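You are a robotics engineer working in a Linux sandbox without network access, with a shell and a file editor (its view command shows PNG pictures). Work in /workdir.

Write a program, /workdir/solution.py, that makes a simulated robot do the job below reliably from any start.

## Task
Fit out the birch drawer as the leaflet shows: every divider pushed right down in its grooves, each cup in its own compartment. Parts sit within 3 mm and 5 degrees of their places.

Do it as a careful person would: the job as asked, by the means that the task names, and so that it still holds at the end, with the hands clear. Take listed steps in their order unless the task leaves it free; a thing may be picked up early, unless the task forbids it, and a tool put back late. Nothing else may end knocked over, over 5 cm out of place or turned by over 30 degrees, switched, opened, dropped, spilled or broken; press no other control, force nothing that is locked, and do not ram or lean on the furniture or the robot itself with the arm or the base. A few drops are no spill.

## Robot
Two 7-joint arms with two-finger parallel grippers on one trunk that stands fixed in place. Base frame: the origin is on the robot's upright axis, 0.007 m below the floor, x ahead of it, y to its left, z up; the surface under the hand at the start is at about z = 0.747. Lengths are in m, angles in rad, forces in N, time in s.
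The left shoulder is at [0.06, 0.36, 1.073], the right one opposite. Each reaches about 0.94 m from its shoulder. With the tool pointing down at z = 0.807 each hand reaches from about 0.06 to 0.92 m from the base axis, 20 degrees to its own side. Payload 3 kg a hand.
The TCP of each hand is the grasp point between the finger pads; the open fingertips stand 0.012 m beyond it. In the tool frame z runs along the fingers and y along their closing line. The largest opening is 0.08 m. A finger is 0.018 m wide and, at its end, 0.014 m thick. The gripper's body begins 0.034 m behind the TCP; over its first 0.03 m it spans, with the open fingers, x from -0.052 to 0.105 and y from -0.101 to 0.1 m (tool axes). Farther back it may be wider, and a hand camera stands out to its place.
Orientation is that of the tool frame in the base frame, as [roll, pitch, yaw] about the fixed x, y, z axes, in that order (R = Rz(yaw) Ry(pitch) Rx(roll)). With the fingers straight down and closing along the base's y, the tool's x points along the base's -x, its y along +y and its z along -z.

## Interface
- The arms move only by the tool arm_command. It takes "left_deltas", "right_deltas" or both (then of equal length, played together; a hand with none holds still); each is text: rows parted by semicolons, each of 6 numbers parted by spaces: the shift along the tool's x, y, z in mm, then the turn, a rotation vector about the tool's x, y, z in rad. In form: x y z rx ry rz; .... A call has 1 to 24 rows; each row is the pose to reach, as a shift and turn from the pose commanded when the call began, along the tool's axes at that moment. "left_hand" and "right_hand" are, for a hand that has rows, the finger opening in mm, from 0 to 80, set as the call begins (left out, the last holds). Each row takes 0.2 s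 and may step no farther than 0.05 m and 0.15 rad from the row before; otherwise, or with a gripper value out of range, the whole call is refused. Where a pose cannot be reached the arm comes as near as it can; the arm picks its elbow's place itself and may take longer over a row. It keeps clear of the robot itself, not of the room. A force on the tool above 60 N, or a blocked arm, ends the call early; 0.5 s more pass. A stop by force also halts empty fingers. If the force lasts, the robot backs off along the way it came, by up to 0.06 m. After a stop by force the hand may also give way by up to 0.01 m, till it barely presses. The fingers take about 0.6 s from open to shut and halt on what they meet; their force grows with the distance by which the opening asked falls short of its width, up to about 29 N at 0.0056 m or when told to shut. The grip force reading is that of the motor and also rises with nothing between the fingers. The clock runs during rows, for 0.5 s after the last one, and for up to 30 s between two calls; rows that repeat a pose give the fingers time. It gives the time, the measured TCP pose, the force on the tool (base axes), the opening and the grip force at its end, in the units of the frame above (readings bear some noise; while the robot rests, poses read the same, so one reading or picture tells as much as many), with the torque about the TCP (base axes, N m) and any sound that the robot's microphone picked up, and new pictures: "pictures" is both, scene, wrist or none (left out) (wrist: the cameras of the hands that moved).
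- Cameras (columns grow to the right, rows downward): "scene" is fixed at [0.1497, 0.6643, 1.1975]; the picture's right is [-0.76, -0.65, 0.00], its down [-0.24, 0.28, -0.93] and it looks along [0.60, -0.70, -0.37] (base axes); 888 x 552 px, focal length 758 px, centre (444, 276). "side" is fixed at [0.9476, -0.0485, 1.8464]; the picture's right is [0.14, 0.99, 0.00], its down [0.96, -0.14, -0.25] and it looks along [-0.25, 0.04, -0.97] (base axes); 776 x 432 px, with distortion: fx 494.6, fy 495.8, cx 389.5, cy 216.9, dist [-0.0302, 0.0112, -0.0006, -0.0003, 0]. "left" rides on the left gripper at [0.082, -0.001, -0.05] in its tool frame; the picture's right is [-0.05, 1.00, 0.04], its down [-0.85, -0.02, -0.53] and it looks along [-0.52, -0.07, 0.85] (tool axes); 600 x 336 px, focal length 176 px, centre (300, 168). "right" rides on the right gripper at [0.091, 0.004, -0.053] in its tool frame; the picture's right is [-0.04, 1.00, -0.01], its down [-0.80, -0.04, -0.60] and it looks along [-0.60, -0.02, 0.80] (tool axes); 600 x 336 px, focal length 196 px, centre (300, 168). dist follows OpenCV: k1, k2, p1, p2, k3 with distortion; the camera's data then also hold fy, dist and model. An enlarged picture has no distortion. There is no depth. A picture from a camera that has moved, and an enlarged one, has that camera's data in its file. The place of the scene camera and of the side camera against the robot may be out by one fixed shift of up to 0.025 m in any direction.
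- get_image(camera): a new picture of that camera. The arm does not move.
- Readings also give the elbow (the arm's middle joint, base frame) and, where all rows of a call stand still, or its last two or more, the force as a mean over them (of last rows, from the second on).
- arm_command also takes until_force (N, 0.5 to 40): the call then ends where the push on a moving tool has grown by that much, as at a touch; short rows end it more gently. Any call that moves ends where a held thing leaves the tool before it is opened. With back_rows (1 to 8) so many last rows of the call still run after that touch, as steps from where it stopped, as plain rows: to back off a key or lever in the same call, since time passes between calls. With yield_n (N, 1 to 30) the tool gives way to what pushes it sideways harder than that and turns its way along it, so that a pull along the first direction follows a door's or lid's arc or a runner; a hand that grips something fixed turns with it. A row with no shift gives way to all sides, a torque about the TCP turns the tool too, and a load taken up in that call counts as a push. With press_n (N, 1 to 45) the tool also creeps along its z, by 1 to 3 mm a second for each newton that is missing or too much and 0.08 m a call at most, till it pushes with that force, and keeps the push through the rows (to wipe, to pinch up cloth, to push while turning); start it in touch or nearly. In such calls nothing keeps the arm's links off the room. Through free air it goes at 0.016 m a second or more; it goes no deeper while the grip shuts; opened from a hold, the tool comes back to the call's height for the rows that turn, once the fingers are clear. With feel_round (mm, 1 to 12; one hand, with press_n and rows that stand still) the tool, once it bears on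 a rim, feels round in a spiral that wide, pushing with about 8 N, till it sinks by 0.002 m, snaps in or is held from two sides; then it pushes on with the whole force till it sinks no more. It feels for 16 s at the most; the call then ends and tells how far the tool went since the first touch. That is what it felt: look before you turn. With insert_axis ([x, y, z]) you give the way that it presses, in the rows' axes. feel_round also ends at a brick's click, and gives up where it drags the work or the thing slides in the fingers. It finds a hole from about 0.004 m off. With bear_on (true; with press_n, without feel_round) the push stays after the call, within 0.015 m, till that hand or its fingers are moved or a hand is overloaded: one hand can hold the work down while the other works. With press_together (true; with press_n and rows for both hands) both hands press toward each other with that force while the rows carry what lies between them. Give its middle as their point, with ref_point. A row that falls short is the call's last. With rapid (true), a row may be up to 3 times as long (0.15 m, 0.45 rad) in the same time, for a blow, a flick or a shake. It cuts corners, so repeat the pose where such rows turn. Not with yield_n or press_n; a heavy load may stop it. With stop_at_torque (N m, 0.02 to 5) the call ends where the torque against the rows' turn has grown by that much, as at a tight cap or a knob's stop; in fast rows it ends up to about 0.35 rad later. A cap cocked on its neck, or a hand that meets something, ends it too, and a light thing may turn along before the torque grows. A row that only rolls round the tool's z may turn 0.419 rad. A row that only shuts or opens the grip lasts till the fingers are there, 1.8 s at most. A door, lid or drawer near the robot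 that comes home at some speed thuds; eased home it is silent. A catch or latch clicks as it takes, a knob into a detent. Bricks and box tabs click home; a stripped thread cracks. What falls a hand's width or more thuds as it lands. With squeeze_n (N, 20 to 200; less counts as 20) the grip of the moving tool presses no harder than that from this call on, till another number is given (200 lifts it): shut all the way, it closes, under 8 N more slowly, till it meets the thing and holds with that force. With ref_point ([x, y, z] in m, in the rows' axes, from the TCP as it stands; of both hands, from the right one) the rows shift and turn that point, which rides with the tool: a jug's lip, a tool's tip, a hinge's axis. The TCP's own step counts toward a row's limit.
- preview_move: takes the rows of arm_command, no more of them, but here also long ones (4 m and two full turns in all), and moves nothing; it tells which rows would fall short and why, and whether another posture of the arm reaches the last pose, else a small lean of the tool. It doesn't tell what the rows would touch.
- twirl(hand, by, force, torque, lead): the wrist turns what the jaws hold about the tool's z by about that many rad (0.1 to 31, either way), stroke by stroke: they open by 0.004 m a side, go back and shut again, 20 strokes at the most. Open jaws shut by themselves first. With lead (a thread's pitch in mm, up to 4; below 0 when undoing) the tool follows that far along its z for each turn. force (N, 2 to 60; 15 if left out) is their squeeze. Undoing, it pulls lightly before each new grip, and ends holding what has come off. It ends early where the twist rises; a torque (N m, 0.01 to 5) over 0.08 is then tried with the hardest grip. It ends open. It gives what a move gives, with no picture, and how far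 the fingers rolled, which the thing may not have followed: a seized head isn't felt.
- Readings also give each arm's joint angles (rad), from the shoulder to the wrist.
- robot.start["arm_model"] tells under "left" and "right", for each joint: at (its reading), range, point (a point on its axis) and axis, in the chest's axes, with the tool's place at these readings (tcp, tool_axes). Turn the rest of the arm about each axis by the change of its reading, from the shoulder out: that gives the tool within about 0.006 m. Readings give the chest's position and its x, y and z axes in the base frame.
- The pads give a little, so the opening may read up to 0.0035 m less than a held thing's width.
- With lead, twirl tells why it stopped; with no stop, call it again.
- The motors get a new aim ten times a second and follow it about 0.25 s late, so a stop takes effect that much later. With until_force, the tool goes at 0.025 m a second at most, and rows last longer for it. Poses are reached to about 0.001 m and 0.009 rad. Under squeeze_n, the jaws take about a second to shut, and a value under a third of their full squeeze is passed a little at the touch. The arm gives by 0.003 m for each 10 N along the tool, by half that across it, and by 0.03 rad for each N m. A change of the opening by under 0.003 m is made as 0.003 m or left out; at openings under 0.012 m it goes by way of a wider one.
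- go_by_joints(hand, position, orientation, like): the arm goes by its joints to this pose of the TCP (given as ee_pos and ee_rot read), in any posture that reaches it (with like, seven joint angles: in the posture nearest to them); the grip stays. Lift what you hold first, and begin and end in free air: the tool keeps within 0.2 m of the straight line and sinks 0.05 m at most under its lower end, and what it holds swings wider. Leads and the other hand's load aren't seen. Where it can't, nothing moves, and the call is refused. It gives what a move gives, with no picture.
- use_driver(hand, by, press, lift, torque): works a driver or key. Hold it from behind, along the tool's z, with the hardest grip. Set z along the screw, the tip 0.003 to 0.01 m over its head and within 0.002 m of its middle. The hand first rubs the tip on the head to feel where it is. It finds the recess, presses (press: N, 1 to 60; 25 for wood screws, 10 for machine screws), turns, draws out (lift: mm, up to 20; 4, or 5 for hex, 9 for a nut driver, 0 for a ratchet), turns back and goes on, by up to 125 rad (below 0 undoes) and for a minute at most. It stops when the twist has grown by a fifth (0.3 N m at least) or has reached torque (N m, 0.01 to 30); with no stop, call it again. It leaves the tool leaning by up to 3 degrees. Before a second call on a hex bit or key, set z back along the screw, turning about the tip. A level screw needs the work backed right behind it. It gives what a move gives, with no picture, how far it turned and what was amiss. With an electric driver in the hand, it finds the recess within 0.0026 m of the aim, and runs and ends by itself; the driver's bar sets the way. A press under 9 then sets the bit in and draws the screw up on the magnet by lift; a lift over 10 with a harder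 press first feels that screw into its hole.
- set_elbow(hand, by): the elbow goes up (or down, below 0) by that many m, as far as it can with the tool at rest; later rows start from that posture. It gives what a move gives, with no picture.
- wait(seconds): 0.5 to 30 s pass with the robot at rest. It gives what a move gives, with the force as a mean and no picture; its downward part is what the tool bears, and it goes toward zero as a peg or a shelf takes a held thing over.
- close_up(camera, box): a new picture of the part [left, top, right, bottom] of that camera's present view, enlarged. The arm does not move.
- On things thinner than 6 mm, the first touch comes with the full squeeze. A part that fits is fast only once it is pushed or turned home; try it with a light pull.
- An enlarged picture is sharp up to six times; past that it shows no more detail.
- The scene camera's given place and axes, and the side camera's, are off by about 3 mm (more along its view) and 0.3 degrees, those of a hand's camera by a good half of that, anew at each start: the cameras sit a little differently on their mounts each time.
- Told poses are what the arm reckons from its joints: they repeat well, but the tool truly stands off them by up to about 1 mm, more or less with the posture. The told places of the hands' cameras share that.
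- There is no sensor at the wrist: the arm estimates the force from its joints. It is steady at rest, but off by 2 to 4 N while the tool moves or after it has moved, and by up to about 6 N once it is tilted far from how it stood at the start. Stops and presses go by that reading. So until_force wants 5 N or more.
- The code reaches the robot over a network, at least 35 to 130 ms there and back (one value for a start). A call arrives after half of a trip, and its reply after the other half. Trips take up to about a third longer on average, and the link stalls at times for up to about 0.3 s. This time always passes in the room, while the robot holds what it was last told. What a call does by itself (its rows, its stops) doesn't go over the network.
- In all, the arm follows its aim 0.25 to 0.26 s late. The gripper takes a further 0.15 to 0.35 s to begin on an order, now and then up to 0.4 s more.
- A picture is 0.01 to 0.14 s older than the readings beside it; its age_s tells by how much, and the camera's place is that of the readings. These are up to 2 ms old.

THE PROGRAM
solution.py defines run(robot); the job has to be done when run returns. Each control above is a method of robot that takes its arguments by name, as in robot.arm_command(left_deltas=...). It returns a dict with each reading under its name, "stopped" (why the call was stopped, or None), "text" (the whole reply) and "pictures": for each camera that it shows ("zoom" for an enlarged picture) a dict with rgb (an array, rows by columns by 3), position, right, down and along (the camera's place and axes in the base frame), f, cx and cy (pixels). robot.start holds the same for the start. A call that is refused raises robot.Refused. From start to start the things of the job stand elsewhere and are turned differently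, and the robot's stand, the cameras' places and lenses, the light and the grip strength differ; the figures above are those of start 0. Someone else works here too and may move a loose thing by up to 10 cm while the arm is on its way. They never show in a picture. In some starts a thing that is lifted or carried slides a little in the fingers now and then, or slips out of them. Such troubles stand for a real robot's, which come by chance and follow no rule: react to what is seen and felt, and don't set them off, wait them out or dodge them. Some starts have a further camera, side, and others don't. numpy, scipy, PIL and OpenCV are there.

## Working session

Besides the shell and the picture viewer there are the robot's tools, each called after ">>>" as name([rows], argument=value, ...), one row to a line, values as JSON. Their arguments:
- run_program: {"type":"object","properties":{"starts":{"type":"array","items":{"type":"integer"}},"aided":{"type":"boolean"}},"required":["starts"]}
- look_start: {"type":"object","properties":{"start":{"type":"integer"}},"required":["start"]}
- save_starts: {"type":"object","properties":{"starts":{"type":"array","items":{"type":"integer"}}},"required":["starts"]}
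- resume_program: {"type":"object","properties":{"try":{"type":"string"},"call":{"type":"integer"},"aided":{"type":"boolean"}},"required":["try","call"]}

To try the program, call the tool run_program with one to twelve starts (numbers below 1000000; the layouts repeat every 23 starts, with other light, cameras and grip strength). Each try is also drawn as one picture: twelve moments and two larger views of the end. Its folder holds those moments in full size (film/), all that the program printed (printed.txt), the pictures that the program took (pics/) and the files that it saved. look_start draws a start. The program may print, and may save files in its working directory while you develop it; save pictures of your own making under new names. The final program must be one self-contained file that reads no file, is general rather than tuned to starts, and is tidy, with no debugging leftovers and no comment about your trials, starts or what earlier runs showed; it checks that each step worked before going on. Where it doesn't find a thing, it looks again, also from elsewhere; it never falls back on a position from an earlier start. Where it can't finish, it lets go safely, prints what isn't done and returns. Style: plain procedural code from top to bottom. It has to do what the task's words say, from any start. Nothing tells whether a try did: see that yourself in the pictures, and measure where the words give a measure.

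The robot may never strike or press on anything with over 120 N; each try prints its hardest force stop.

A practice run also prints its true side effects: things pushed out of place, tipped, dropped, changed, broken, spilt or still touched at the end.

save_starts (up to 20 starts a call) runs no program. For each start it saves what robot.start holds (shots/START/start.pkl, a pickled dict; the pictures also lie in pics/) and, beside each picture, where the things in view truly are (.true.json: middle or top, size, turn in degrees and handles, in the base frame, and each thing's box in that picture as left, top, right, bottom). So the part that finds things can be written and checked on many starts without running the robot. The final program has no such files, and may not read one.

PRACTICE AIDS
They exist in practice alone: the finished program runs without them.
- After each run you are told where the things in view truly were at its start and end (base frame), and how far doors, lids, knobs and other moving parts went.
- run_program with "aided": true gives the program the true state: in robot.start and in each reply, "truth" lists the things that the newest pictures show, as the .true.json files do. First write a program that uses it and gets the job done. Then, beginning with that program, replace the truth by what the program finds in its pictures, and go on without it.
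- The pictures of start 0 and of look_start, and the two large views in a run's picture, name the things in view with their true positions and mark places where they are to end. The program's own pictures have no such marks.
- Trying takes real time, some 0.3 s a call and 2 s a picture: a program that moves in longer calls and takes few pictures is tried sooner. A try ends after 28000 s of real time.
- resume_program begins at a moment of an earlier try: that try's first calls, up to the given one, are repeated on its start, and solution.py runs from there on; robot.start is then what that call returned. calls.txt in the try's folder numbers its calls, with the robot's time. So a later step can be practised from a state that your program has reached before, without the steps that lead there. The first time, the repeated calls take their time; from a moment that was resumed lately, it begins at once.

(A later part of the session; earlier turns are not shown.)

```bash
cd /workdir; cat src/20_vision.py
```

```text
# ---------------------------------------------------------------- shapes

def grooved_line(start, end, grooves):
    """Corners from start to end, with grooves cut to the left at these distances from the middle."""
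    start, end = np.array(start), np.array(end)
    along = (end - start) / norm(end - start)
    deep = np.array([-along[1], along[0]]) * GROOVE_DEPTH
    corners = [start]
    for at in sorted(grooves):
        near, far = ((start + end) / 2 + along * (at + side * GROOVE_WIDTH / 2) for side in (-1, 1))
        corners += [near, near + deep, far + deep, far]
    return corners


def ring(corners, z):
    points = np.c_[corners, np.full(len(corners), z)]
    return np.stack([points, np.roll(points, -1, 0)], 1)


def prism(corners, bottom, top):
    low, high = ring(corners, bottom), ring(corners, top)
    return np.concatenate([high, low, np.stack([low[:, 0], high[:, 0]], 1)])


def rectangle(x, y):
    return np.array([[-x, -y], [x, -y], [x, y], [-x, y]])


def make_shapes():
    """Edges and solid boxes of each kind of thing, about the middle of its underside."""
    columns, rows = COLUMN * np.array([-1.5, -0.5, 0.5, 1.5]), ROW * np.array([-1, 0, 1])
    shapes = {}
    for kind, grooves in (('rail', columns), ('grooved', rows), ('short', np.zeros(0))):
        x, y = LENGTH[kind] / 2, THICK / 2
        corners = grooved_line([-x, -y], [x, -y], grooves) + [[x, -y]] + grooved_line([x, y], [-x, y], grooves) + [[-x, y]]
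        starts, ends = np.r_[-x, grooves + GROOVE_WIDTH / 2], np.r_[grooves - GROOVE_WIDTH / 2, x]
        boxes = [[[a, -y, 0], [b, y, HEIGHT]] for a, b in zip(starts, ends)]
        boxes.append([[-x, GROOVE_DEPTH - y, 0], [x, y - GROOVE_DEPTH, HEIGHT]])
        shapes[kind] = {'edges': prism(corners, 0, HEIGHT), 'boxes': np.array(boxes)}

    a, b, top = DRAWER_DEPTH / 2, DRAWER_WIDTH / 2, DRAWER_HEIGHT
    x, y = a - WALL, b - WALL
    sides = np.r_[GROOVED_X + rows, RAIL_X]
    inner = (grooved_line([-x, -y], [-x, y], columns) + grooved_line([-x, y], [x, y], sides)
             + grooved_line([x, y], [x, -y], columns) + grooved_line([x, -y], [-x, -y], -sides))
    boxes = [[[-a, -b, 0], [a, b, FLOOR]]]
    for side in (-1, 1):
        boxes.append([[side * (x + GROOVE_DEPTH), -b, 0], [side * a, b, top]])
        boxes.append([[-a, side * (y + GROOVE_DEPTH), 0], [a, side * b, top]])
        for u, v in zip(np.r_[-b, columns + GROOVE_WIDTH / 2], np.r_[columns - GROOVE_WIDTH / 2, b]):
            boxes.append([[side * x, u, 0], [side * a, v, top]])
        for u, v in zip(np.r_[-a, sides + GROOVE_WIDTH / 2], np.r_[sides - GROOVE_WIDTH / 2, a]):
            boxes.append([[u, side * y, 0], [v, side * b, top]])
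    outer = prism(rectangle(a, b), 0, top)
    shapes['drawer'] = {'edges': np.concatenate([outer, prism(inner, FLOOR, top)]), 'boxes': np.sort(boxes, 1)}

    angles = np.linspace(0, 2 * np.pi, 48, endpoint=False)
    circle = np.c_[np.cos(angles), np.sin(angles)]
    rings = ((CUP_RADIUS, CUP_HEIGHT), (CUP_RADIUS - CUP_WALL, CUP_HEIGHT), (CUP_RADIUS - 0.0006, 0.0006))
    shapes['cup'] = {'edges': np.concatenate([ring(circle * radius, z) for radius, z in rings]),
                     'boxes': np.array([[[-u, -v, 0], [u, v, CUP_HEIGHT]] for u, v in circle[2:11:2] * CUP_RADIUS])}

    y, z = LEAFLET_WIDTH / 2, LEAFLET_HEIGHT
    shapes['leaflet'] = {'edges': np.roll(ring([[-y, 0], [y, 0], [y, z], [-y, z]], 0), 1, 2), 'boxes': np.array([[[0, -y, 0], [0.1, y, z]]])}
    return shapes


SHAPES = make_shapes()


def shape(kind, scale=None):
    scale = 1 if kind == 'leaflet' else scale or S['scale']
    return SHAPES[kind]['edges'] * scale, SHAPES[kind]['boxes'] * scale


def skin(kind, count=300):
    """Points all over a thing's hull, and the normals there."""
    hull = ConvexHull(shape(kind)[0][:, 0])
    triangles = hull.points[hull.simplices]
    areas = np.cumsum(norm(np.cross(*np.diff(triangles, axis=1).swapaxes(0, 1)), axis=1))
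    pick = np.searchsorted(areas, (np.arange(count) + 0.5) / count * areas[-1])
    shares = np.diff(np.sort(np.outer(np.arange(count), [0.7549, 0.5698]) % 1), prepend=0, append=1)
    return (shares[..., None] * triangles[pick]).sum(1), hull.equations[pick, :3]


def along_edges(edges, counts):
    """So many evenly spread points on each edge, and the edge's direction at each."""
    index = np.repeat(np.arange(len(edges)), counts)
    share = (np.arange(len(index)) - np.repeat(np.cumsum(counts) - counts, counts) + 0.5) / counts[index]
    run = (edges[:, 1] - edges[:, 0])[index]
    return edges[index, 0] + run * share[:, None], run / norm(run, axis=1, keepdims=True)


def finger_boxes(width):
    parts = ((0, 0.0145, -0.007, 0.0105), (0.005, 0.021, -0.017, -0.008), (0.011, 0.027, -0.035, -0.017))
    return np.sort([[[-0.0095, side * (width / 2 + inner), back], [0.0095, side * (width / 2 + outer), front]]
                    for side in (-1, 1) for inner, outer, back, front in parts], 1)


def hand_boxes(width):
    """Boxes round all that the hand hides from its camera, in the tool's axes."""
    body = [[[-0.022, -0.102, -0.11], [0.022, 0.102, -0.034]], [[-0.052, -0.018, -0.08], [-0.022, 0.018, -0.034]]]
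    return np.concatenate([body, finger_boxes(width) + [[-0.001], [0.001]]])


# ---------------------------------------------------------------- pictures

def eye_of(picture):
    axes = Rotation.from_matrix(np.c_[picture['right'], picture['down'], picture['along']]).as_matrix()
    return pose(picture['position'], axes)


def project(view, points):
    """Pixel places of points, counted so that the first pixel's middle is 0."""
    local = carry(inv(view['eye']), points)
    return local[..., :2] / np.maximum(local[..., 2:], 1e-4) * view['f'] + view['centre'] - 0.5


def in_frame(view, pixels, margin=0):
    return ((pixels > margin) & (pixels < np.array(view['image'].shape[1::-1]) - 1 - margin)).all(-1)


def read_pixels(image, pixels):
    flat = np.clip(pixels, -10, 10000).astype(np.float32).reshape(len(pixels), -1, 2)
    values = cv2.remap(image, flat, None, cv2.INTER_LINEAR, borderMode=cv2.BORDER_REPLICATE)
    return values.reshape(pixels.shape[:-1] + image.shape[2:])


def solid(thing):
    return thing['T'], shape(thing['kind'])[1]


def free_sight(view, points, solids):
    """The share of the way to each point that is clear of the camera's own hand and the solids."""
    share = np.ones(len(points))
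    for T, boxes in list(solids) + view['blinds']:
        eye = carry(inv(T), view['eye'][:3, 3])
        rays, met = carry(inv(T), points) - eye + 1e-12, np.arange(len(points))
        for group in (np.array([[boxes[:, 0].min(0), boxes[:, 1].max(0)]]), boxes):
            low, high = ((bound - eye).T[..., None] / rays[met].T[:, None] for bound in (group[:, 0] + 0.0001, group[:, 1] - 0.0001))
            enter, leave = np.minimum(low, high).max(0), np.maximum(low, high).min(0)
            first = np.where((enter < leave) & (leave > 0), enter, 1).min(0)
            met, first = met[first < 1], first[first < 1]
        share[met] = np.minimum(share[met], first)
    return share


def hidden(view, points, solids):
    return free_sight(view, points, solids) < 1


def depth_map(view, solids):
    """For every second pixel: how deep, up to a metre, the view is free."""
    v, u = np.mgrid[:view['image'].shape[0]:2, :view['image'].shape[1]:2] + 0.5
    rays = np.c_[(np.c_[u.ravel(), v.ravel()] - view['centre']) / view['f'], np.ones(u.size)]
    return free_sight(view, carry(view['eye'], rays), solids).reshape(u.shape)


def hues(view, colours):
    """The cells, by redness, blueness and brightness, of these colours; the drawer's own is the same for both cameras."""
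    logs = np.log((colours + 1) / S['camera'][view['hand']]['tint'])
    cells = np.clip(logs @ [[25, 0, 1], [-25, -25, 1], [0, 25, 1]] + [30, 30, 9], 0, np.subtract(HUES, 1))
    return np.ravel_multi_index(np.moveaxis(cells.astype(int), -1, 0), HUES)


def edge_field(image, blur=0.8):
    """Edges as doubled directions (cos, sin), nearly 1 long on the crest of any clear edge."""
    image = cv2.GaussianBlur(image, (0, 0), blur)
    gx, gy = (cv2.Scharr(image, cv2.CV_32F, *order) / 32 for order in ((1, 0), (0, 1)))
    field = np.dstack([(gx * gx - gy * gy).sum(2), (2 * gx * gy).sum(2)])
    power = norm(field, axis=2) + 1e-9
    strength = np.sqrt(power)
    crest = cv2.dilate(strength, np.ones((3, 3), np.uint8))
    weight = (strength / crest) ** 2 * strength / (strength + 2.5)
    return (field * (weight / power)[..., None]).astype(np.float32)


def doubled(directions):
    """Doubled direction of the normal to lines with these directions."""
    angle = 2 * np.arctan2(directions[..., 1], directions[..., 0])
    return -np.stack([np.cos(angle), np.sin(angle)], -1)


def detect(views, outline, z, centre, half, yaws, pitch, count=1, solids=()):
    """Best places (score, x, y, yaw) for a level outline at height z, within `half` of the centre."""
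    radius = int(norm(outline[..., :2], axis=2).max() / pitch) + 2
    xs, ys = (c + pitch * np.arange(-int(h / pitch) - radius, int(h / pitch) + radius + 1) for c, h in zip(centre, half))
    grid = np.dstack(np.broadcast_arrays(xs[None], ys[:, None], z))
    total, number = 0, 0.2
    for view in views:
        pixels, rays = project(view, grid), view['eye'][:3, 3] - grid
        coarse = grid[::3, ::3]
        seen = in_frame(view, pixels[::3, ::3], 4)
        seen[seen] = ~hidden(view, coarse[seen], solids)
        weight = (cv2.resize(seen.astype(np.float32), grid.shape[1::-1]) > 0.9) * (rays[..., 2] / norm(rays, axis=2)) ** 4
        shrink = pitch * view['f'] / rays[0, 0, 2]
        image = cv2.GaussianBlur(np.float32(view['image']), (0, 0), 0.3 * shrink if shrink > 1.3 else 0.1)
        total += edge_field(read_pixels(image, pixels), 0.6) * (weight * read_pixels(view['unclaimed'], pixels))[..., None]
        number += weight
    field = (total / number[..., None]).astype(np.float32)

    lengths = norm(outline[:, 1] - outline[:, 0], axis=1)
    counts = np.ceil(lengths / (0.25 * pitch)).astype(int)
    points, directions = along_edges(outline, counts)
    weights = np.repeat(lengths / counts, counts)
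    lengthwise = np.abs(directions[:, 0]) > 0.707
    best, best_yaw = np.zeros((2, len(ys) - 2 * radius, len(xs) - 2 * radius))
    for yaw in yaws:
        R = turn(UP * yaw)
        cells = np.rint(points @ R.T / pitch).astype(int) + radius
        score = 1
        for group in (lengthwise, ~lengthwise):
            kernel = np.zeros((2 * radius + 1, 2 * radius + 1, 2), np.float32)
            marks = doubled(directions[group] @ R.T) * (weights[group] / weights[group].sum())[:, None]
            np.add.at(kernel, (cells[group, 1], cells[group, 0]), marks)
            score = score * np.maximum(cv2.matchTemplate(field, kernel, cv2.TM_CCORR) + 0.02, 0)
        best_yaw[score > best] = yaw
        best = np.maximum(best, score)
    rows, columns = np.nonzero(best == cv2.dilate(best, np.ones((5, 5), np.uint8)))
    order = np.argsort(-best[rows, columns])[:count]
    return [(np.sqrt(best[r, c]), xs[c + radius], ys[r + radius], best_yaw[r, c]) for r, c in zip(rows[order], columns[order])]


def visible_marks(view, edges, T, solids, spacing=4.0):
    """Points and directions, a few pixels apart, on those edges of a thing at T that the view shows."""
    lengths = norm(edges[:, 1] - edges[:, 0], axis=1)
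    nearest = norm(carry(T, edges.mean(1)) - view['eye'][:3, 3], axis=1)
    counts = np.clip(lengths * view['f'] / nearest / spacing + 0.3, 1, 250).astype(int)
    points, directions = along_edges(edges, counts)
    pixels = project(view, carry(T, points))
    stride = norm(project(view, carry(T, points + directions * np.repeat(lengths / np.maximum(counts, 1), counts)[:, None])) - pixels, axis=1)
    keep = in_frame(view, pixels, 4) & (np.diff(np.floor(np.cumsum(np.minimum(stride / spacing, 1))), prepend=0) > 0)
    keep[keep] = ~hidden(view, carry(T, points[keep]), solids)
    return points[keep], directions[keep]


def find_edges(view, points, directions, reach):
    """For points on edges: how far off, in pixels, the picture has edges, how strong they are,
    and by how many pixels each point's edge moves with the point."""
    pixels = project(view, points)
    tangent = project(view, points + 1e-4 * directions) - pixels
    tangent /= norm(tangent, axis=1, keepdims=True) + 1e-12
    normal = tangent[:, ::-1] * [-1, 1]
    slope = np.stack([((project(view, points + 1e-5 * axis) - pixels) * normal).sum(1) / 1e-5 for axis in np.eye(3)], 1)
    steps = np.arange(-reach - 1.5, reach + 1.6, 0.5)
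    spots = pixels[:, None, None] + steps[:, None, None] * normal[:, None, None] + np.array([[-1.2], [0], [1.2]]) * tangent[:, None, None]
    profile = read_pixels(view['smooth'], spots).mean(2)
    rise = norm(profile[:, 2:] - profile[:, :-2], axis=2)
    before, here, after = rise[:, :-2], rise[:, 1:-1], rise[:, 2:]
    crest = (here > before) & (here >= after) & (here > 2.0)
    offsets = steps[2:-2] + 0.25 * (after - before) / np.maximum(2 * here - before - after, 1e-6)
    return np.where(crest, offsets, 0), np.where(crest, here, 0), slope


def fit_edges(views, edges, boxes, T, give, reach=3.0, solids=()):
    """Moves a shape from T till its edges lie on those in the views. `give` tells how far it may
    shift and turn along its own axes, and grow. Gives pose, growth and the share of edges found."""
    give = np.array(give, float) + 1e-9
    moved, growth, share = np.zeros(7), 1.0, 0.0
    for width in (reach, max(0.6 * reach, 1.5), 1.5, 1.0):
        offsets, strengths, slopes = [], [], []
        for view in views:
            points, directions = visible_marks(view, edges * growth, T, list(solids) + [(T, boxes * growth)])
            if len(points):
                offset, strength, slope = find_edges(view, carry(T, points), directions @ T[:3, :3].T, np.ceil(2 * width))
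                slope = slope @ T[:3, :3]
                offsets.append(offset)
                strengths.append(strength)
                slopes.append(np.c_[slope, np.cross(points, slope), (points * slope).sum(1)])
        if sum(map(len, offsets)) < 12:
            return T, growth, 0.0
        offsets, strengths, J = np.vstack(offsets), np.vstack(strengths), np.vstack(slopes) * give
        trust = strengths / (strengths + 6)
        step, each = np.zeros(7), np.arange(len(J))
        for _ in range(5):
            misses = offsets - (J @ step)[:, None]
            merit = trust / (1 + (misses / width) ** 2) ** 2
            pick = merit.argmax(1)
            weight = merit[each, pick] * 4 / width ** 2
            step = np.linalg.solve(J.T @ (J * weight[:, None]) + np.eye(7), J.T @ (weight * offsets[each, pick]) - moved)
        moved += step
        T = T @ pose((step * give)[:3], turn((step * give)[3:6]))
        growth *= 1 + step[6] * give[6]
        share = ((np.abs(misses) < 0.9) & (strengths > 2.5)).any(1).mean()
    return T, growth, share


def agreement(view, T, points, directions, shifts=0):
    """For each mark of a thing at T: nearly 1 where the view has an edge that runs its way."""
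    tangents = project(view, carry(T, points + 1e-4 * directions)) - project(view, carry(T, points))
    return (read_pixels(view['field'], project(view, carry(T, points + shifts))) * doubled(tangents)).sum(-1)


def best_shift(views, edges, boxes, T, shifts, solids=()):
    """The score and the pose, among T shifted along its own axes, whose edges lie best on those in the views."""
    total, count = np.zeros(len(shifts)), 1e-9
    for view in views:
        points, directions = visible_marks(view, edges, T, list(solids) + [(T, boxes)], spacing=8.0)
        if len(points):
            total, count = total + agreement(view, T, points, directions, shifts[:, None]).sum(1), count + len(points)
    return total.max() / count, T @ pose(shifts[total.argmax()])


def softened(view, blur):
    return dict(view, field=cv2.GaussianBlur(view['field'], (0, 0), blur))


def read_chart(view, chart, points):
    """What a chart of every second pixel holds for each point, given in the camera's axes; 0 for those out of sight."""
    depth, (rows, columns) = np.maximum(points[..., 2, :], 1e-4), view['depth'].shape
    u, v = ((points[..., k, :] / depth * view['f'] + view['centre'][k]).astype(int) // 2 for k in (0, 1))
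    seen = (u >= 0) & (u < columns) & (v >= 0) & (v < rows)
    cells = (v * columns + u) * seen
    return view[chart].take(cells) * (seen & (depth < view['depth'].take(cells) + 0.002))


def lattice(halves, step):
    axes = [np.arange(-round(half / step), round(half / step) + 1) * step for half in halves]
    return np.stack(np.meshgrid(*axes), -1).reshape(-1, 3)
```

```bash
cd /workdir; cat src/30_look.py
```

```text
# ---------------------------------------------------------------- looking

def parked(hand):
    """Beside the drawer, and far enough out for the elbow to stay over the shoulder."""
    return off_wall(pose([0.46, side_of(hand) * max(side_of(hand) * S['home'][1] + 0.43, 0.34), 0.98], tool_axes(0)), 0.06)


def park(hand):
    if norm(gap(S['aim'][hand], parked(hand))[0]) > 0.02:
        travel(hand, parked(hand), S['table'] + 0.18)


def snap(hand, points=None, most=4.0):
    """A view from a hand's camera, enlarged as far as the points, if any, allow."""
    camera = S['camera'][hand]
    size, zoom = camera['size'], 1.0
    if points is not None:
        pixels = np.clip(project(dict(camera, eye=tool(hand) @ camera['mount']), points), 0, size)
        low, high = pixels.min(0), pixels.max(0)
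        zoom = min(most, *(size / (high - low + 1)))
    if zoom < 1.1:
        picture = S['robot'].get_image(camera=hand)['pictures'][hand]
    else:
        corner = np.clip((low + high - size / zoom) / 2, 0, size - size / zoom)
        picture = S['robot'].close_up(camera=hand, box=np.r_[corner, corner + size / zoom].tolist())['pictures']['zoom']
    T = eye_of(picture) @ inv(camera['told'])
    image = picture['rgb'].astype(np.float32)
    return {'image': np.uint8(image), 'smooth': cv2.GaussianBlur(image, (0, 0), 0.6), 'field': edge_field(image),
            'unclaimed': np.ones(image.shape[:2], np.uint8), 'hand': hand,
            'f': picture['f'], 'centre': np.array([picture['cx'], picture['cy']]),
            'eye': T @ camera['mount'], 'tool': T, 'blinds': [(T, hand_boxes(opening(hand)))]}


def viewpoint(hand, target, yaw, tilt, distance):
    """The tool pose at which the camera faces along yaw and sees the target at that tilt from plumb."""
    axes = tool_axes(yaw, max(0.44 - tilt, -0.4))
    eye = target + distance * turn(UP * yaw) @ [-np.sin(tilt), 0, np.cos(tilt)]
    return pose(eye - axes @ S['camera'][hand]['mount'][:3, 3], axes)


def look(hand, target, yaw, tilt, distance):
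    """Aims the camera at the target, as near to that tilt as the arm allows."""
    park(other(hand))
    for lean in np.arange(tilt, 1.0, 0.05):
        goal = viewpoint(hand, target, yaw, lean, distance)
        if reaches(hand, goal, 0.70):
            return travel(hand, goal, S['table'] + 0.18, rest=3)
    return False


def watch(hand, T):
    """Brings the idle hand to where it sees the face of a board at T, from its own side of the table."""
    options = []
    for yaw in -side_of(hand) * np.radians(np.arange(30, 151, 5)):
        goal = viewpoint(hand, np.r_[T[:2, 3], S['table'] + 0.08], yaw, 1.15, 0.35)
        if reaches(hand, goal, 0.69) and goal[0, 3] < 0.8 and wall_room(goal) > 0.08:
            options.append((abs(np.cos(yaw - yaw_of(T))) ** 2 + 0.1 * abs(yaw), goal))
    need(options, 'the idle hand cannot look on')
    travel(hand, min(options, key=lambda option: option[0])[1], S['table'] + 0.18, width=0.08, rest=3)


def calibrate(hand):
    """Finds how the camera truly sits on the hand, from the edges of the fingers."""
    told, fits = S['camera'][hand]['told'], []
    for y in (0.3, 0.2, 0.36):
        travel(hand, pose([0.45, y * side_of(hand), 0.97], tool_axes(0, 0.7)), 0.97, rest=3, width=0.08)
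        view = dict(snap(hand, tool(hand)[None, :3, 3], 2.2), blinds=[])
        edges = FINGER_EDGES + [0, opening(hand) / 2, 0]
        fingers = np.concatenate([edges, edges * [1, -1, 1]]), np.zeros((1, 2, 3))
        for depth in np.arange(-10, 11) / 1000:
            T = best_shift([view], *fingers, view['tool'], (lattice([0.007, 0.007, 0], 0.0003) + UP * depth) @ told[:3, :3].T)[1]
            T, _, share = fit_edges([view], *fingers, T, [0.002] * 3 + [0.0023] * 3 + [0], reach=2.0)
            fits.append((share, inv(T) @ view['eye']))
        share, S['camera'][hand]['mount'] = max(fits + [(0.5, told)], key=lambda fit: fit[0])
        log('calib', hand, share, mm(told, S['camera'][hand]['mount']))
        if share > 0.8:
            return


def corners(kind, T, margin=0.0):
    boxes = shape(kind)[1]
    low, high = boxes[:, 0].min(0) - [margin, margin, 0], boxes[:, 1].max(0) + [margin, margin, 0]
    return carry(T, np.stack(np.meshgrid(*zip(low, high)), -1).reshape(-1, 3))


def outline(kind, scale=None):
    """The edges round the top of a standing thing."""
    edges = shape(kind, scale)[0]
    if kind in LENGTH:
        x, y, z = edges.max((0, 1))
        return ring(rectangle(x, y), z)
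    return edges[(edges[..., 2] > edges[..., 2].max() - 1e-6).all(1)]


def cup_ring(walls):
    """Points round a cup's top, so many wall thicknesses in from its outside."""
    share = 1 - walls * CUP_WALL / CUP_RADIUS
    return outline('cup')[:48, 0] * [share, share, 1]


def find_drawer():
    """Finds the drawer, and with it the table's height and the scale of the kit."""
    for hand, y in (('left', 0.0), ('right', -0.1), ('left', 0.25), ('right', -0.3)):
        look(hand, [0.66, y, S['table'] + DRAWER_HEIGHT], -0.3 * side_of(hand), 0.3, 0.42)
        wide = snap(hand)
        yaws = np.radians(np.arange(-36, 37, 2))
        score, x, y, yaw, scale = max(
            detect([wide], outline('drawer', s), S['table'] + DRAWER_HEIGHT * s, (0.64, y), (0.2, 0.35), yaws, 0.004)[0] + (s,)
            for s in np.arange(0.88, 1.13, 0.02))
        if score < 0.35:
            continue
        T, growth, _ = fit_edges([wide], *shape('drawer', scale), upright(x, y, S['table'], yaw), [0.01, 0.01, 0, 0, 0, 0.05, 0.03])
        S['scale'] = scale = scale * growth
        look(hand, carry(T, [-0.02, 0, DRAWER_HEIGHT]), -0.3 * side_of(hand), 0.3, 0.18)
        views = [snap(hand)]
        # One view leaves the distance open: a nearer one picks it along that view's rays.
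        eye, trials = wide['eye'][:3, 3], []
        for k in np.arange(0.92, 1.08, 0.003):
            placed = pose(eye + (T[:3, 3] - eye) * k, T[:3, :3])
            trials.append(best_shift(views, *shape('drawer', scale * k), placed, lattice([0.002, 0.002, 0], 0.001)) + (scale * k,))
        _, T, scale = max(trials, key=lambda trial: trial[0])
        T, growth, share = fit_edges(views + [wide], *shape('drawer', scale), T, [0.01, 0.01, 0.01, 0, 0, 0.05, 0.03])
        if share > 0.5:
            # The grooves in the side walls tell which way round it stands.
            edges, boxes = shape('drawer', scale * growth)
            grooves = edges[(abs(edges[:, 0, 0]) < 0.1 * scale) & (np.ptp(edges[..., 2], axis=1) > 0.01)]
            T = max((T, T @ upright(0, 0, 0, np.pi)), key=lambda T: best_shift(views, grooves, boxes, T, lattice([0.002, 0.002, 0], 0.0005))[0])
            S.update(drawer={'kind': 'drawer', 'T': T}, home=T[:3, 3], scale=scale * growth, table=T[2, 3])
            return wide
    raise Stuck('the drawer was not found')


def find_wall():
    """Finds the line, right of the kit, where the table's colour ends."""
    look('right', S['home'] - [0.1, 0.25, 0], 0, 0.2, 0.38)
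    view = snap('right')
    yaw, distance = choices(np.radians(np.arange(-25, 25, 0.5)), np.arange(0.48, 0.95, 0.003))
    normals = turn(yaw[:, None] * UP)[..., 1]
    lines = (S['home'] - normals * distance[:, None])[:, None] + np.cross(normals, UP)[:, None] * np.linspace(-0.25, 0.25, 30)[:, None]
    inside, outside = (project(view, lines + side * normals[:, None]) for side in (0.006, -0.006))
    steps = np.diff(np.log((read_pixels(view['smooth'], inside) + 1) / (read_pixels(view['smooth'], outside) + 1)))
    scores = norm((np.clip(steps, -0.2, 0.2) * in_frame(view, outside)[..., None]).mean(1), axis=1)
    best = scores.argmax()
    S['wall'] = np.r_[normals[best], distance[best] - normals[best] @ S['home']]
    log('wall %.1f %.3f %.2f %.2f' % (np.degrees(yaw[best]), distance[best], scores.max(), scores[abs(distance - distance[best]) > 0.04].max()))


def find_leaflet(views):
    soft = [softened(view, view['f'] / 150) for view in views]
    trials, fits = [], []
    for yaw in np.radians(np.arange(-30, 31, 1.5)):
        T = upright(*S['drawer']['T'][:3, 3] + [0.3, 0, LEAFLET_FOOT], yaw) @ pose(np.zeros(3), turn([0, LEAFLET_LEAN, 0]))
        trials.append(best_shift(soft, *shape('leaflet'), T, lattice([0.14, 0.22, 0], 0.004) @ T[:3, :3]))
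    for _, T in sorted(trials, key=lambda trial: -trial[0])[:6]:
        for reach in (6.0, 4.0):
            T, _, share = fit_edges(views, *shape('leaflet'), T, [0.01, 0.01, 0.01, 0.02, 0, 0.02, 0], reach)
        fits.append((share, T))
    S['leaflet'] = {'kind': 'leaflet', 'T': max(fits, key=lambda fit: fit[0])[1]}
    log('leaflet %.2f' % max(fit[0] for fit in fits), S['leaflet']['T'][:3, 3] * 1000, np.degrees(yaw_of(S['leaflet']['T'])))


def nearest_views(views, T, count=6):
    """The views that have this place nearest to their middle."""
    return sorted(views, key=lambda view: norm(carry(inv(view['eye']), T[:3, 3]) * [0.7, 1, 0.4]))[:count]


def colours_at(view, points, solids):
    pixels = project(view, points)
    u, v = np.rint(pixels[in_frame(view, pixels) & ~hidden(view, points, solids)]).astype(int).T
    return view['smooth'][v, u]


def learn_colours(views):
    """Notes the colours of the tops and of the sides of the parts as they stand."""
    floor = carry(S['drawer']['T'], lattice([0.08, 0.15, 0], 0.01) + UP * 0.008)
    for hand in HANDS:
        S['camera'][hand]['tint'] = np.median(np.concatenate([colours_at(view, floor, []) for view in views if view['hand'] == hand]), 0)
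    for thing in loose():
        points, normals = skin(thing['kind'], 1000)
        top, side = normals[:, 2] > 0.5, (normals[:, 2] < 0.5) & (points[:, 2] > RACK_TOP)
        faces = [(points[top] * [1, 0.6, 1], normals[top]), (points[side], normals[side])]
        for face, outward in faces + [(cup_ring(0.5), np.tile(UP, (48, 1)))] * (thing['kind'] == 'cup'):
            cells = []
            for view in views:
                eye = carry(inv(thing['T']), view['eye'][:3, 3])
                facing = face[outward @ eye > 0.35 * norm(eye)]
                cells.extend(hues(view, colours_at(view, carry(thing['T'], facing), solids_but(None))))
            if len(cells) > 30:
                S['hues'].setdefault(thing['kind'], []).append(np.array(cells))


def weigh_colours(views):
    """Works out how typical each colour is of each kind of part in these views: 0 at best, falling with the odds."""
    def density(cells):
        return gaussian_filter(np.bincount(cells, minlength=np.prod(HUES)).reshape(HUES) / len(cells), [1.1, 1.1, 0.7]).ravel()

    def blend(top, side):
        """A leaning face is lit in between a top and a side."""
        return np.ravel_multi_index(np.add(*(np.unravel_index(np.resize(cells, 500), HUES) for cells in (top, side))) // 2, HUES)

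    usual = density(np.concatenate([hues(view, view['smooth'][::3, ::3]).ravel() for view in views]))
    for kind, faces in S['hues'].items():
        samples = faces + [blend(*pair) for pair in zip(faces, faces[1:])]
        odds = [np.log(density(cells) / (usual + 1e-6) + 1e-6) for cells in samples]
        S['typical'][kind] = np.clip(np.max([each - np.median(each[cells]) for each, cells in zip(odds, samples)], 0), -6, 0)


def blueness(views, T):
    rim = carry(T, cup_ring(0.5))
    colour = np.median(np.concatenate([colours_at(view, rim, []) for view in nearest_views(views, T, 3)] + [np.ones((1, 3))]), 0)
    return (colour[2] - colour[0]) / colour.sum()


def name_cups(views):
    cups = [thing for thing in loose() if thing['kind'] == 'cup']
    colours = [blueness(views, cup['T']) for cup in cups]
    free = [name for name in BLUENESS if all(thing['name'] != name for thing in fitted())]
    names = min(permutations(free, len(cups)), key=lambda names: norm([BLUENESS[name] - colour for name, colour in zip(names, colours)]))
    log('   colours', np.array(colours), names)
    for cup, name in zip(cups, names):
        cup['name'] = name


def missing(kind):
    return COUNT[kind] - sum(thing['kind'] == kind for thing in S['things'])


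def claim(views, thing):
    """Strikes a known thing's edges out of the views."""
    for view in views:
        points = visible_marks(view, shape(thing['kind'])[0], thing['T'], [solid(thing)], 1.5)[0]
        u, v = np.rint(project(view, carry(thing['T'], points))).astype(int).T
        keep = np.ones_like(view['unclaimed'])
        keep[v, u] = 0
        view['unclaimed'] *= cv2.erode(keep, np.ones((3, 3), np.uint8))
        view['field'] *= view['unclaimed'][..., None]


def refit(views, kind, T, play, solids):
    """Fits a thing that may have shifted and turned on what it rests on. Gives pose and the share of edges found."""
    steep = np.minimum(abs(T[2, :3]), 1)
    give = np.r_[play * np.sqrt(1 - steep ** 2), 0.04 * steep * [1, 1, kind != 'cup'], 0]
    return fit_edges(nearest_views(views, T), *shape(kind), T, give, solids=solids)[::2]


def stands(T):
    return T[2, 2] > 0.99


def standing_poses(views, kind):
    top, floor = outline(kind), S['table'] + RACK_FLOOR * S['scale'] * (kind != 'cup')
    yaws = [0] if kind == 'cup' else np.arange(0, np.pi, 0.0045 / LENGTH[kind])
    places = detect(views, top, floor + top[0, 0, 2], (0.66, S['drawer']['T'][1, 3]), (0.4, 0.66), yaws, 0.002, 24, solids_but(None))
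    return [refit(views, kind, upright(x, y, floor, yaw), 0.002, solids_but(None))[0] for _, x, y, yaw in places]


def laid_down(kind):
    """A thing's pose as it lies on its side, about the middle of its underside."""
    _, y, z = shape(kind)[0].max((0, 1))
    return pose([0, z / 2, y], turn([np.pi / 2, 0, 0]))


def flipped(kind, T, axis):
    middle = pose(UP * shape(kind)[0][..., 2].max() / 2)
    return T @ middle @ pose(np.zeros(3), turn(np.eye(3)[axis] * np.pi)) @ inv(middle)


def in_drawer(kind, T):
    x, y, _ = abs(carry(inv(S['drawer']['T']), corners(kind, T).mean(0))) / S['scale']
    return x < DRAWER_DEPTH / 2 and y < DRAWER_WIDTH / 2


def merits(views, points, normals, marks, poses):
    """For each of many poses of a thing: how well its skin covers the stray colour, how well its marks
    lie on the stray edges, and how well it keeps out of the known things."""
    planes = np.c_[normals, -(normals * points).sum(1)].T
    skin_points, edge_points = (np.c_[group, np.ones(len(group))].T for group in (points, marks))
    colour = edges = 0
    for view in views:
        seen_at, eyes = (inv(view['eye']) @ poses)[:, :3], inv(poses) @ view['eye'][:, 3]
        areas = np.maximum(eyes @ planes, 0) / cdist(eyes[:, :3], points) ** 3
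        colour += (areas * read_chart(view, 'stray colour', seen_at @ skin_points)).mean(1)
        edges += read_chart(view, 'stray edges', seen_at @ edge_points).mean(1)
    outside = distances((poses[:, :3] @ skin_points[:, ::3]).swapaxes(1, 2).reshape(-1, 3), solids_but(None), 0) > -0.001
    return np.c_[colour, edges, outside.reshape(len(poses), -1).mean(1)]


def tumble(views, kind, spot, weights, random):
    """A random search about a spot, from coarse to fine, for the pose with the most merit."""
    (points, normals), edges = skin(kind), shape(kind)[0]
    lengths = np.cumsum(norm(edges[:, 1] - edges[:, 0], axis=1))
    marks = along_edges(edges, np.diff(np.rint(200 * lengths / lengths[-1]), prepend=0).astype(int))[0]
    middle = pose(UP * points[:, 2].max() / 2)
    turning = np.minimum(0.025 / norm((points - middle[:3, 3])[:, None] * (1 - np.eye(3)), axis=2).max(0), 0.7)
    angles = random.uniform(-1, 1, (1200, 3)) * [np.pi, 2 * turning[1], np.pi]
    poses = pose(random.normal(spot, [0.003, 0.003, 0.01], (1200, 3)), Rotation.from_euler('ZYX', angles).as_matrix()) @ inv(middle)
    for spread in 0.75 ** np.arange(13):
        poses[:, 2, 3] = np.maximum(poses[:, 2, 3], S['table'] - (poses[:, 2, :3] @ points.T).min(1))
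        best = poses[np.argsort(-merits(views, points, normals, marks, poses) @ weights)[:10]]
        shifts, spins = random.normal(0, spread, (2, 200, 3))
        poses = best[np.arange(200) % 10] @ middle @ pose(shifts * (0.008 + np.ptp(points, axis=0) / 8), turn(spins * turning)) @ inv(middle)
    return best[0]


def chart_strays(view, kind, tolerance):
    """Charts the edges, and the patches of a part's colour, that no known thing accounts for."""
    if 'depth' not in view:
        view['depth'] = depth_map(view, solids_but(None))
        view['known'] = cv2.dilate(np.uint8(view['depth'] < depth_map(dict(view, blinds=[]), [solid(S['drawer'])])), None)
    gain = np.clip(1 + S['typical'][kind][hues(view, view['smooth'][::2, ::2])] / tolerance, -1, 1 - view['known'])
    view['stray colour'] = cv2.GaussianBlur(gain, (0, 0), 0.7)
    view['stray edges'] = np.subtract(*(cv2.GaussianBlur(norm(view['field'], axis=2), (0, 0), blur)[::2, ::2] for blur in (1.5, 6)))


def fallen_poses(views, kind):
    """Poses of a part, in any attitude, that would account for stray colour and edges."""
    spots = lattice([0.4, 0.66, 0.04], 0.008) + [0.66, S['drawer']['T'][1, 3], S['table'] + 0.045]
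    floor, swing, poses = S['table'] + FLOOR * S['scale'], 0.002 / shape(kind)[0][..., 0].max(), []
    for tolerance in (1.0, 2.5):
        votes = 0
        for view in views:
            chart_strays(view, kind, tolerance)
            votes += read_chart(view, 'stray colour', carry(inv(view['eye']), spots).T)
        for weight in (3, 20, 100) * 9:
            spot = spots[votes.argmax()]
            votes *= np.minimum(0.85 + 2 * norm(spots - spot, axis=1), 1) * (spots != spot).any(1)
            T = tumble(nearest_views(views, pose(spot), 8), kind, spot, [1, weight, 100], S['random'])
            T = T if T[2, 2] > 0 else flipped(kind, T, 0)
            T = T if T[2, 1] > 0 else flipped(kind, T, 2)
            give = [0.002] * 3 + [0.05, swing, swing * (kind != 'cup'), 0]
            T = fit_edges(nearest_views(views, T), *shape(kind), T, give, solids=solids_but(None))[0]
            x, y, z = corners(kind, T).mean(0)
            if kind != 'cup' and in_drawer(kind, T) and z < floor + 0.013:
                T = refit(views, kind, upright(x, y, floor, yaw_of(T)) @ laid_down(kind), 0.003, solids_but(None))[0]
            poses.append(T)
    return poses


def hollowness(views, T):
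    """Above 0 if the views show a rim round the upper end of a cup at T, below 0 if they show that end plain."""
    rim, inside = (carry(T, cup_ring(walls)) for walls in (0.6, 2.0))
    total = 0
    for view in nearest_views(views, T, 10):
        pixels = project(view, np.array([rim, inside]))
        clear = in_frame(view, pixels).all(0) & ~hidden(view, inside, solids_but(None)) & (norm(pixels[0] - pixels[1], axis=1) > 2.5)
        if clear.sum() > 8 and carry(inv(T), view['eye'][:3, 3])[2] > CUP_HEIGHT + 0.03:
            contrast = abs(np.subtract(*np.log(read_pixels(view['smooth'], pixels[:, clear]).sum(-1) + 10)))
            total += (min(np.quantile(contrast, 0.75), 0.55) - 0.26) * norm(pixels[0] - pixels[1], axis=1)[clear].sum()
    return total


def wrong_end_up(views, kind, T):
    log('   hollow', hollowness(views, T), hollowness(views, flipped('cup', T, 0))) if kind == 'cup' and not stands(T) else 0
    return kind == 'cup' and hollowness(views, T) < hollowness(views, flipped(kind, T, 0))


def evidence(views, kind, T):
    """How well its colour and the unclaimed edges, both along it and across, bear out a thing at T."""
    edges, boxes = shape(kind)
    core, solids = carry(T, box_points(boxes * [0.8, 0.5, 0.5], 0.004) + UP * 0.01), solids_but(None) + [(T, boxes)]
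    if clearance(core, solids[:-1]) < 0 or core[:, 0].mean() < NEAREST - 0.06:
        return 0
    totals, counts, likeness = np.zeros(2), np.full(2, 30.0), [0]
    for view in nearest_views(views, T):
        points, directions = visible_marks(view, edges, T, solids)
        if len(points):
            lengthwise = abs(directions[:, 0]) > 0.707
            totals += np.bincount(lengthwise, agreement(view, T, points, directions), 2)
            counts += np.bincount(lengthwise, minlength=2)
        if kind in S['typical']:
            likeness.extend(S['typical'][kind][hues(view, colours_at(view, carry(T, skin(kind)[0]), solids))])
    return np.sqrt(np.maximum(totals / counts, 0).prod()) * np.interp(np.mean(likeness), [-5, -0.5], [0.6 * (kind == 'cup'), 1])


def adopt(views, kind, poses, least):
    """Adds the best borne out of these poses to the known things."""
    trials = [(np.inf, T) for T in poses]
    while trials and missing(kind):
        bound, T = trials.pop()
        score = evidence(views, kind, T)
        if score >= bound:
            S['things'].append({'kind': kind, 'T': flipped(kind, T, 0) if wrong_end_up(views, kind, T) else T, 'name': kind})
            claim(views, S['things'][-1])
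            log('   found', kind, '%.2f' % score, T[:3, 3] * 1000, '%.0f' % np.degrees(yaw_of(T)), '%.0f' % np.degrees(np.arccos(min(T[2, 2], 1))), off(S['things'][-1]))
        elif score > least:
            trials = sorted(trials + [(score, T)], key=lambda trial: trial[0])


def look_down(targets):
    views = []
    for x, y in targets:
        hand = HANDS[int(y < S['drawer']['T'][1, 3] / 2)]
        target = np.array([x, y, S['table'] + 0.05])
        look(hand, target, 0, 0.1, 0.26)
        views.append(snap(hand, [target], 1.5))
    return views


def move_drawer_to(T):
    S['drawer']['T'] = T
    for thing in fitted():
        thing['T'] = T @ thing['place']


def follow_drawer(views):
    T, top = S['drawer']['T'], outline('drawer')
    yaws = yaw_of(T) + np.radians(np.arange(-30, 31, 1))
    _, x, y, yaw = detect(views, top, S['table'] + top[0, 0, 2], T[:2, 3], (0.15, 0.15), yaws, 0.003)[0]
    T, _, share = fit_edges(views, *shape('drawer'), upright(x, y, S['table'], yaw), [0.005, 0.005, 0, 0, 0, 0.03, 0], reach=4.0)
    log('   follow', mm(S['drawer']['T'], T), '%.2f' % share)
    move_drawer_to(T)


def look_round(spots):
    middle, before = S['home'][:2], S['drawer']['T'][:3, 3]
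    views = look_down([middle + (x, side * y) for side in (1, -1) for x, y in spots] + [middle + (spots[1][0], 0.54)])
    follow_drawer(views)
    if norm(S['drawer']['T'][:3, 3] - before) > 0.025:
        S['home'] = S['home'] + S['drawer']['T'][:3, 3] - before
    return views


def survey(wide=None):
    """Looks all over the table for the parts that are not fitted yet; for those that do not stand where they
    should, it looks a second time from elsewhere. The first survey is given a wide view."""
    before, S['things'] = loose(), fitted()
    views = look_round([(-0.17, 0.11), (0.02, 0.11), (0.2, 0.11), (0.2, 0.36), (0.02, 0.36), (-0.15, 0.33)])
    if wide:
        find_leaflet([wide] + views)
    for thing in others(None):
        claim(views, thing)
    known = {kind: [refit(views, kind, thing['T'], 0.002, solids_but(None))[0] for thing in before if thing['kind'] == kind] for kind in COUNT}
    for kind in COUNT:
        poses = standing_poses(views, kind) if wide else known[kind]
        adopt(views, kind, filter(stands, poses), 0.22)
    if wide:
        learn_colours(views)
    weigh_colours(views)
    if any(map(missing, COUNT)):
        more = look_round([(-0.26, 0.04), (-0.06, 0.02), (0.14, 0.02), (0.12, 0.24), (0.1, 0.42), (-0.07, 0.42), (-0.07, 0.24), (-0.26, 0.24)])
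        for thing in others(None):
            claim(more, thing)
        views += more
        for kind in filter(missing, COUNT):
            poses = fallen_poses(views, kind) if kind in S['typical'] else []
            adopt(views, kind, known[kind] + poses + (standing_poses(views, kind) if kind == 'cup' or not poses else []), 0.18)
    name_cups(views)
```

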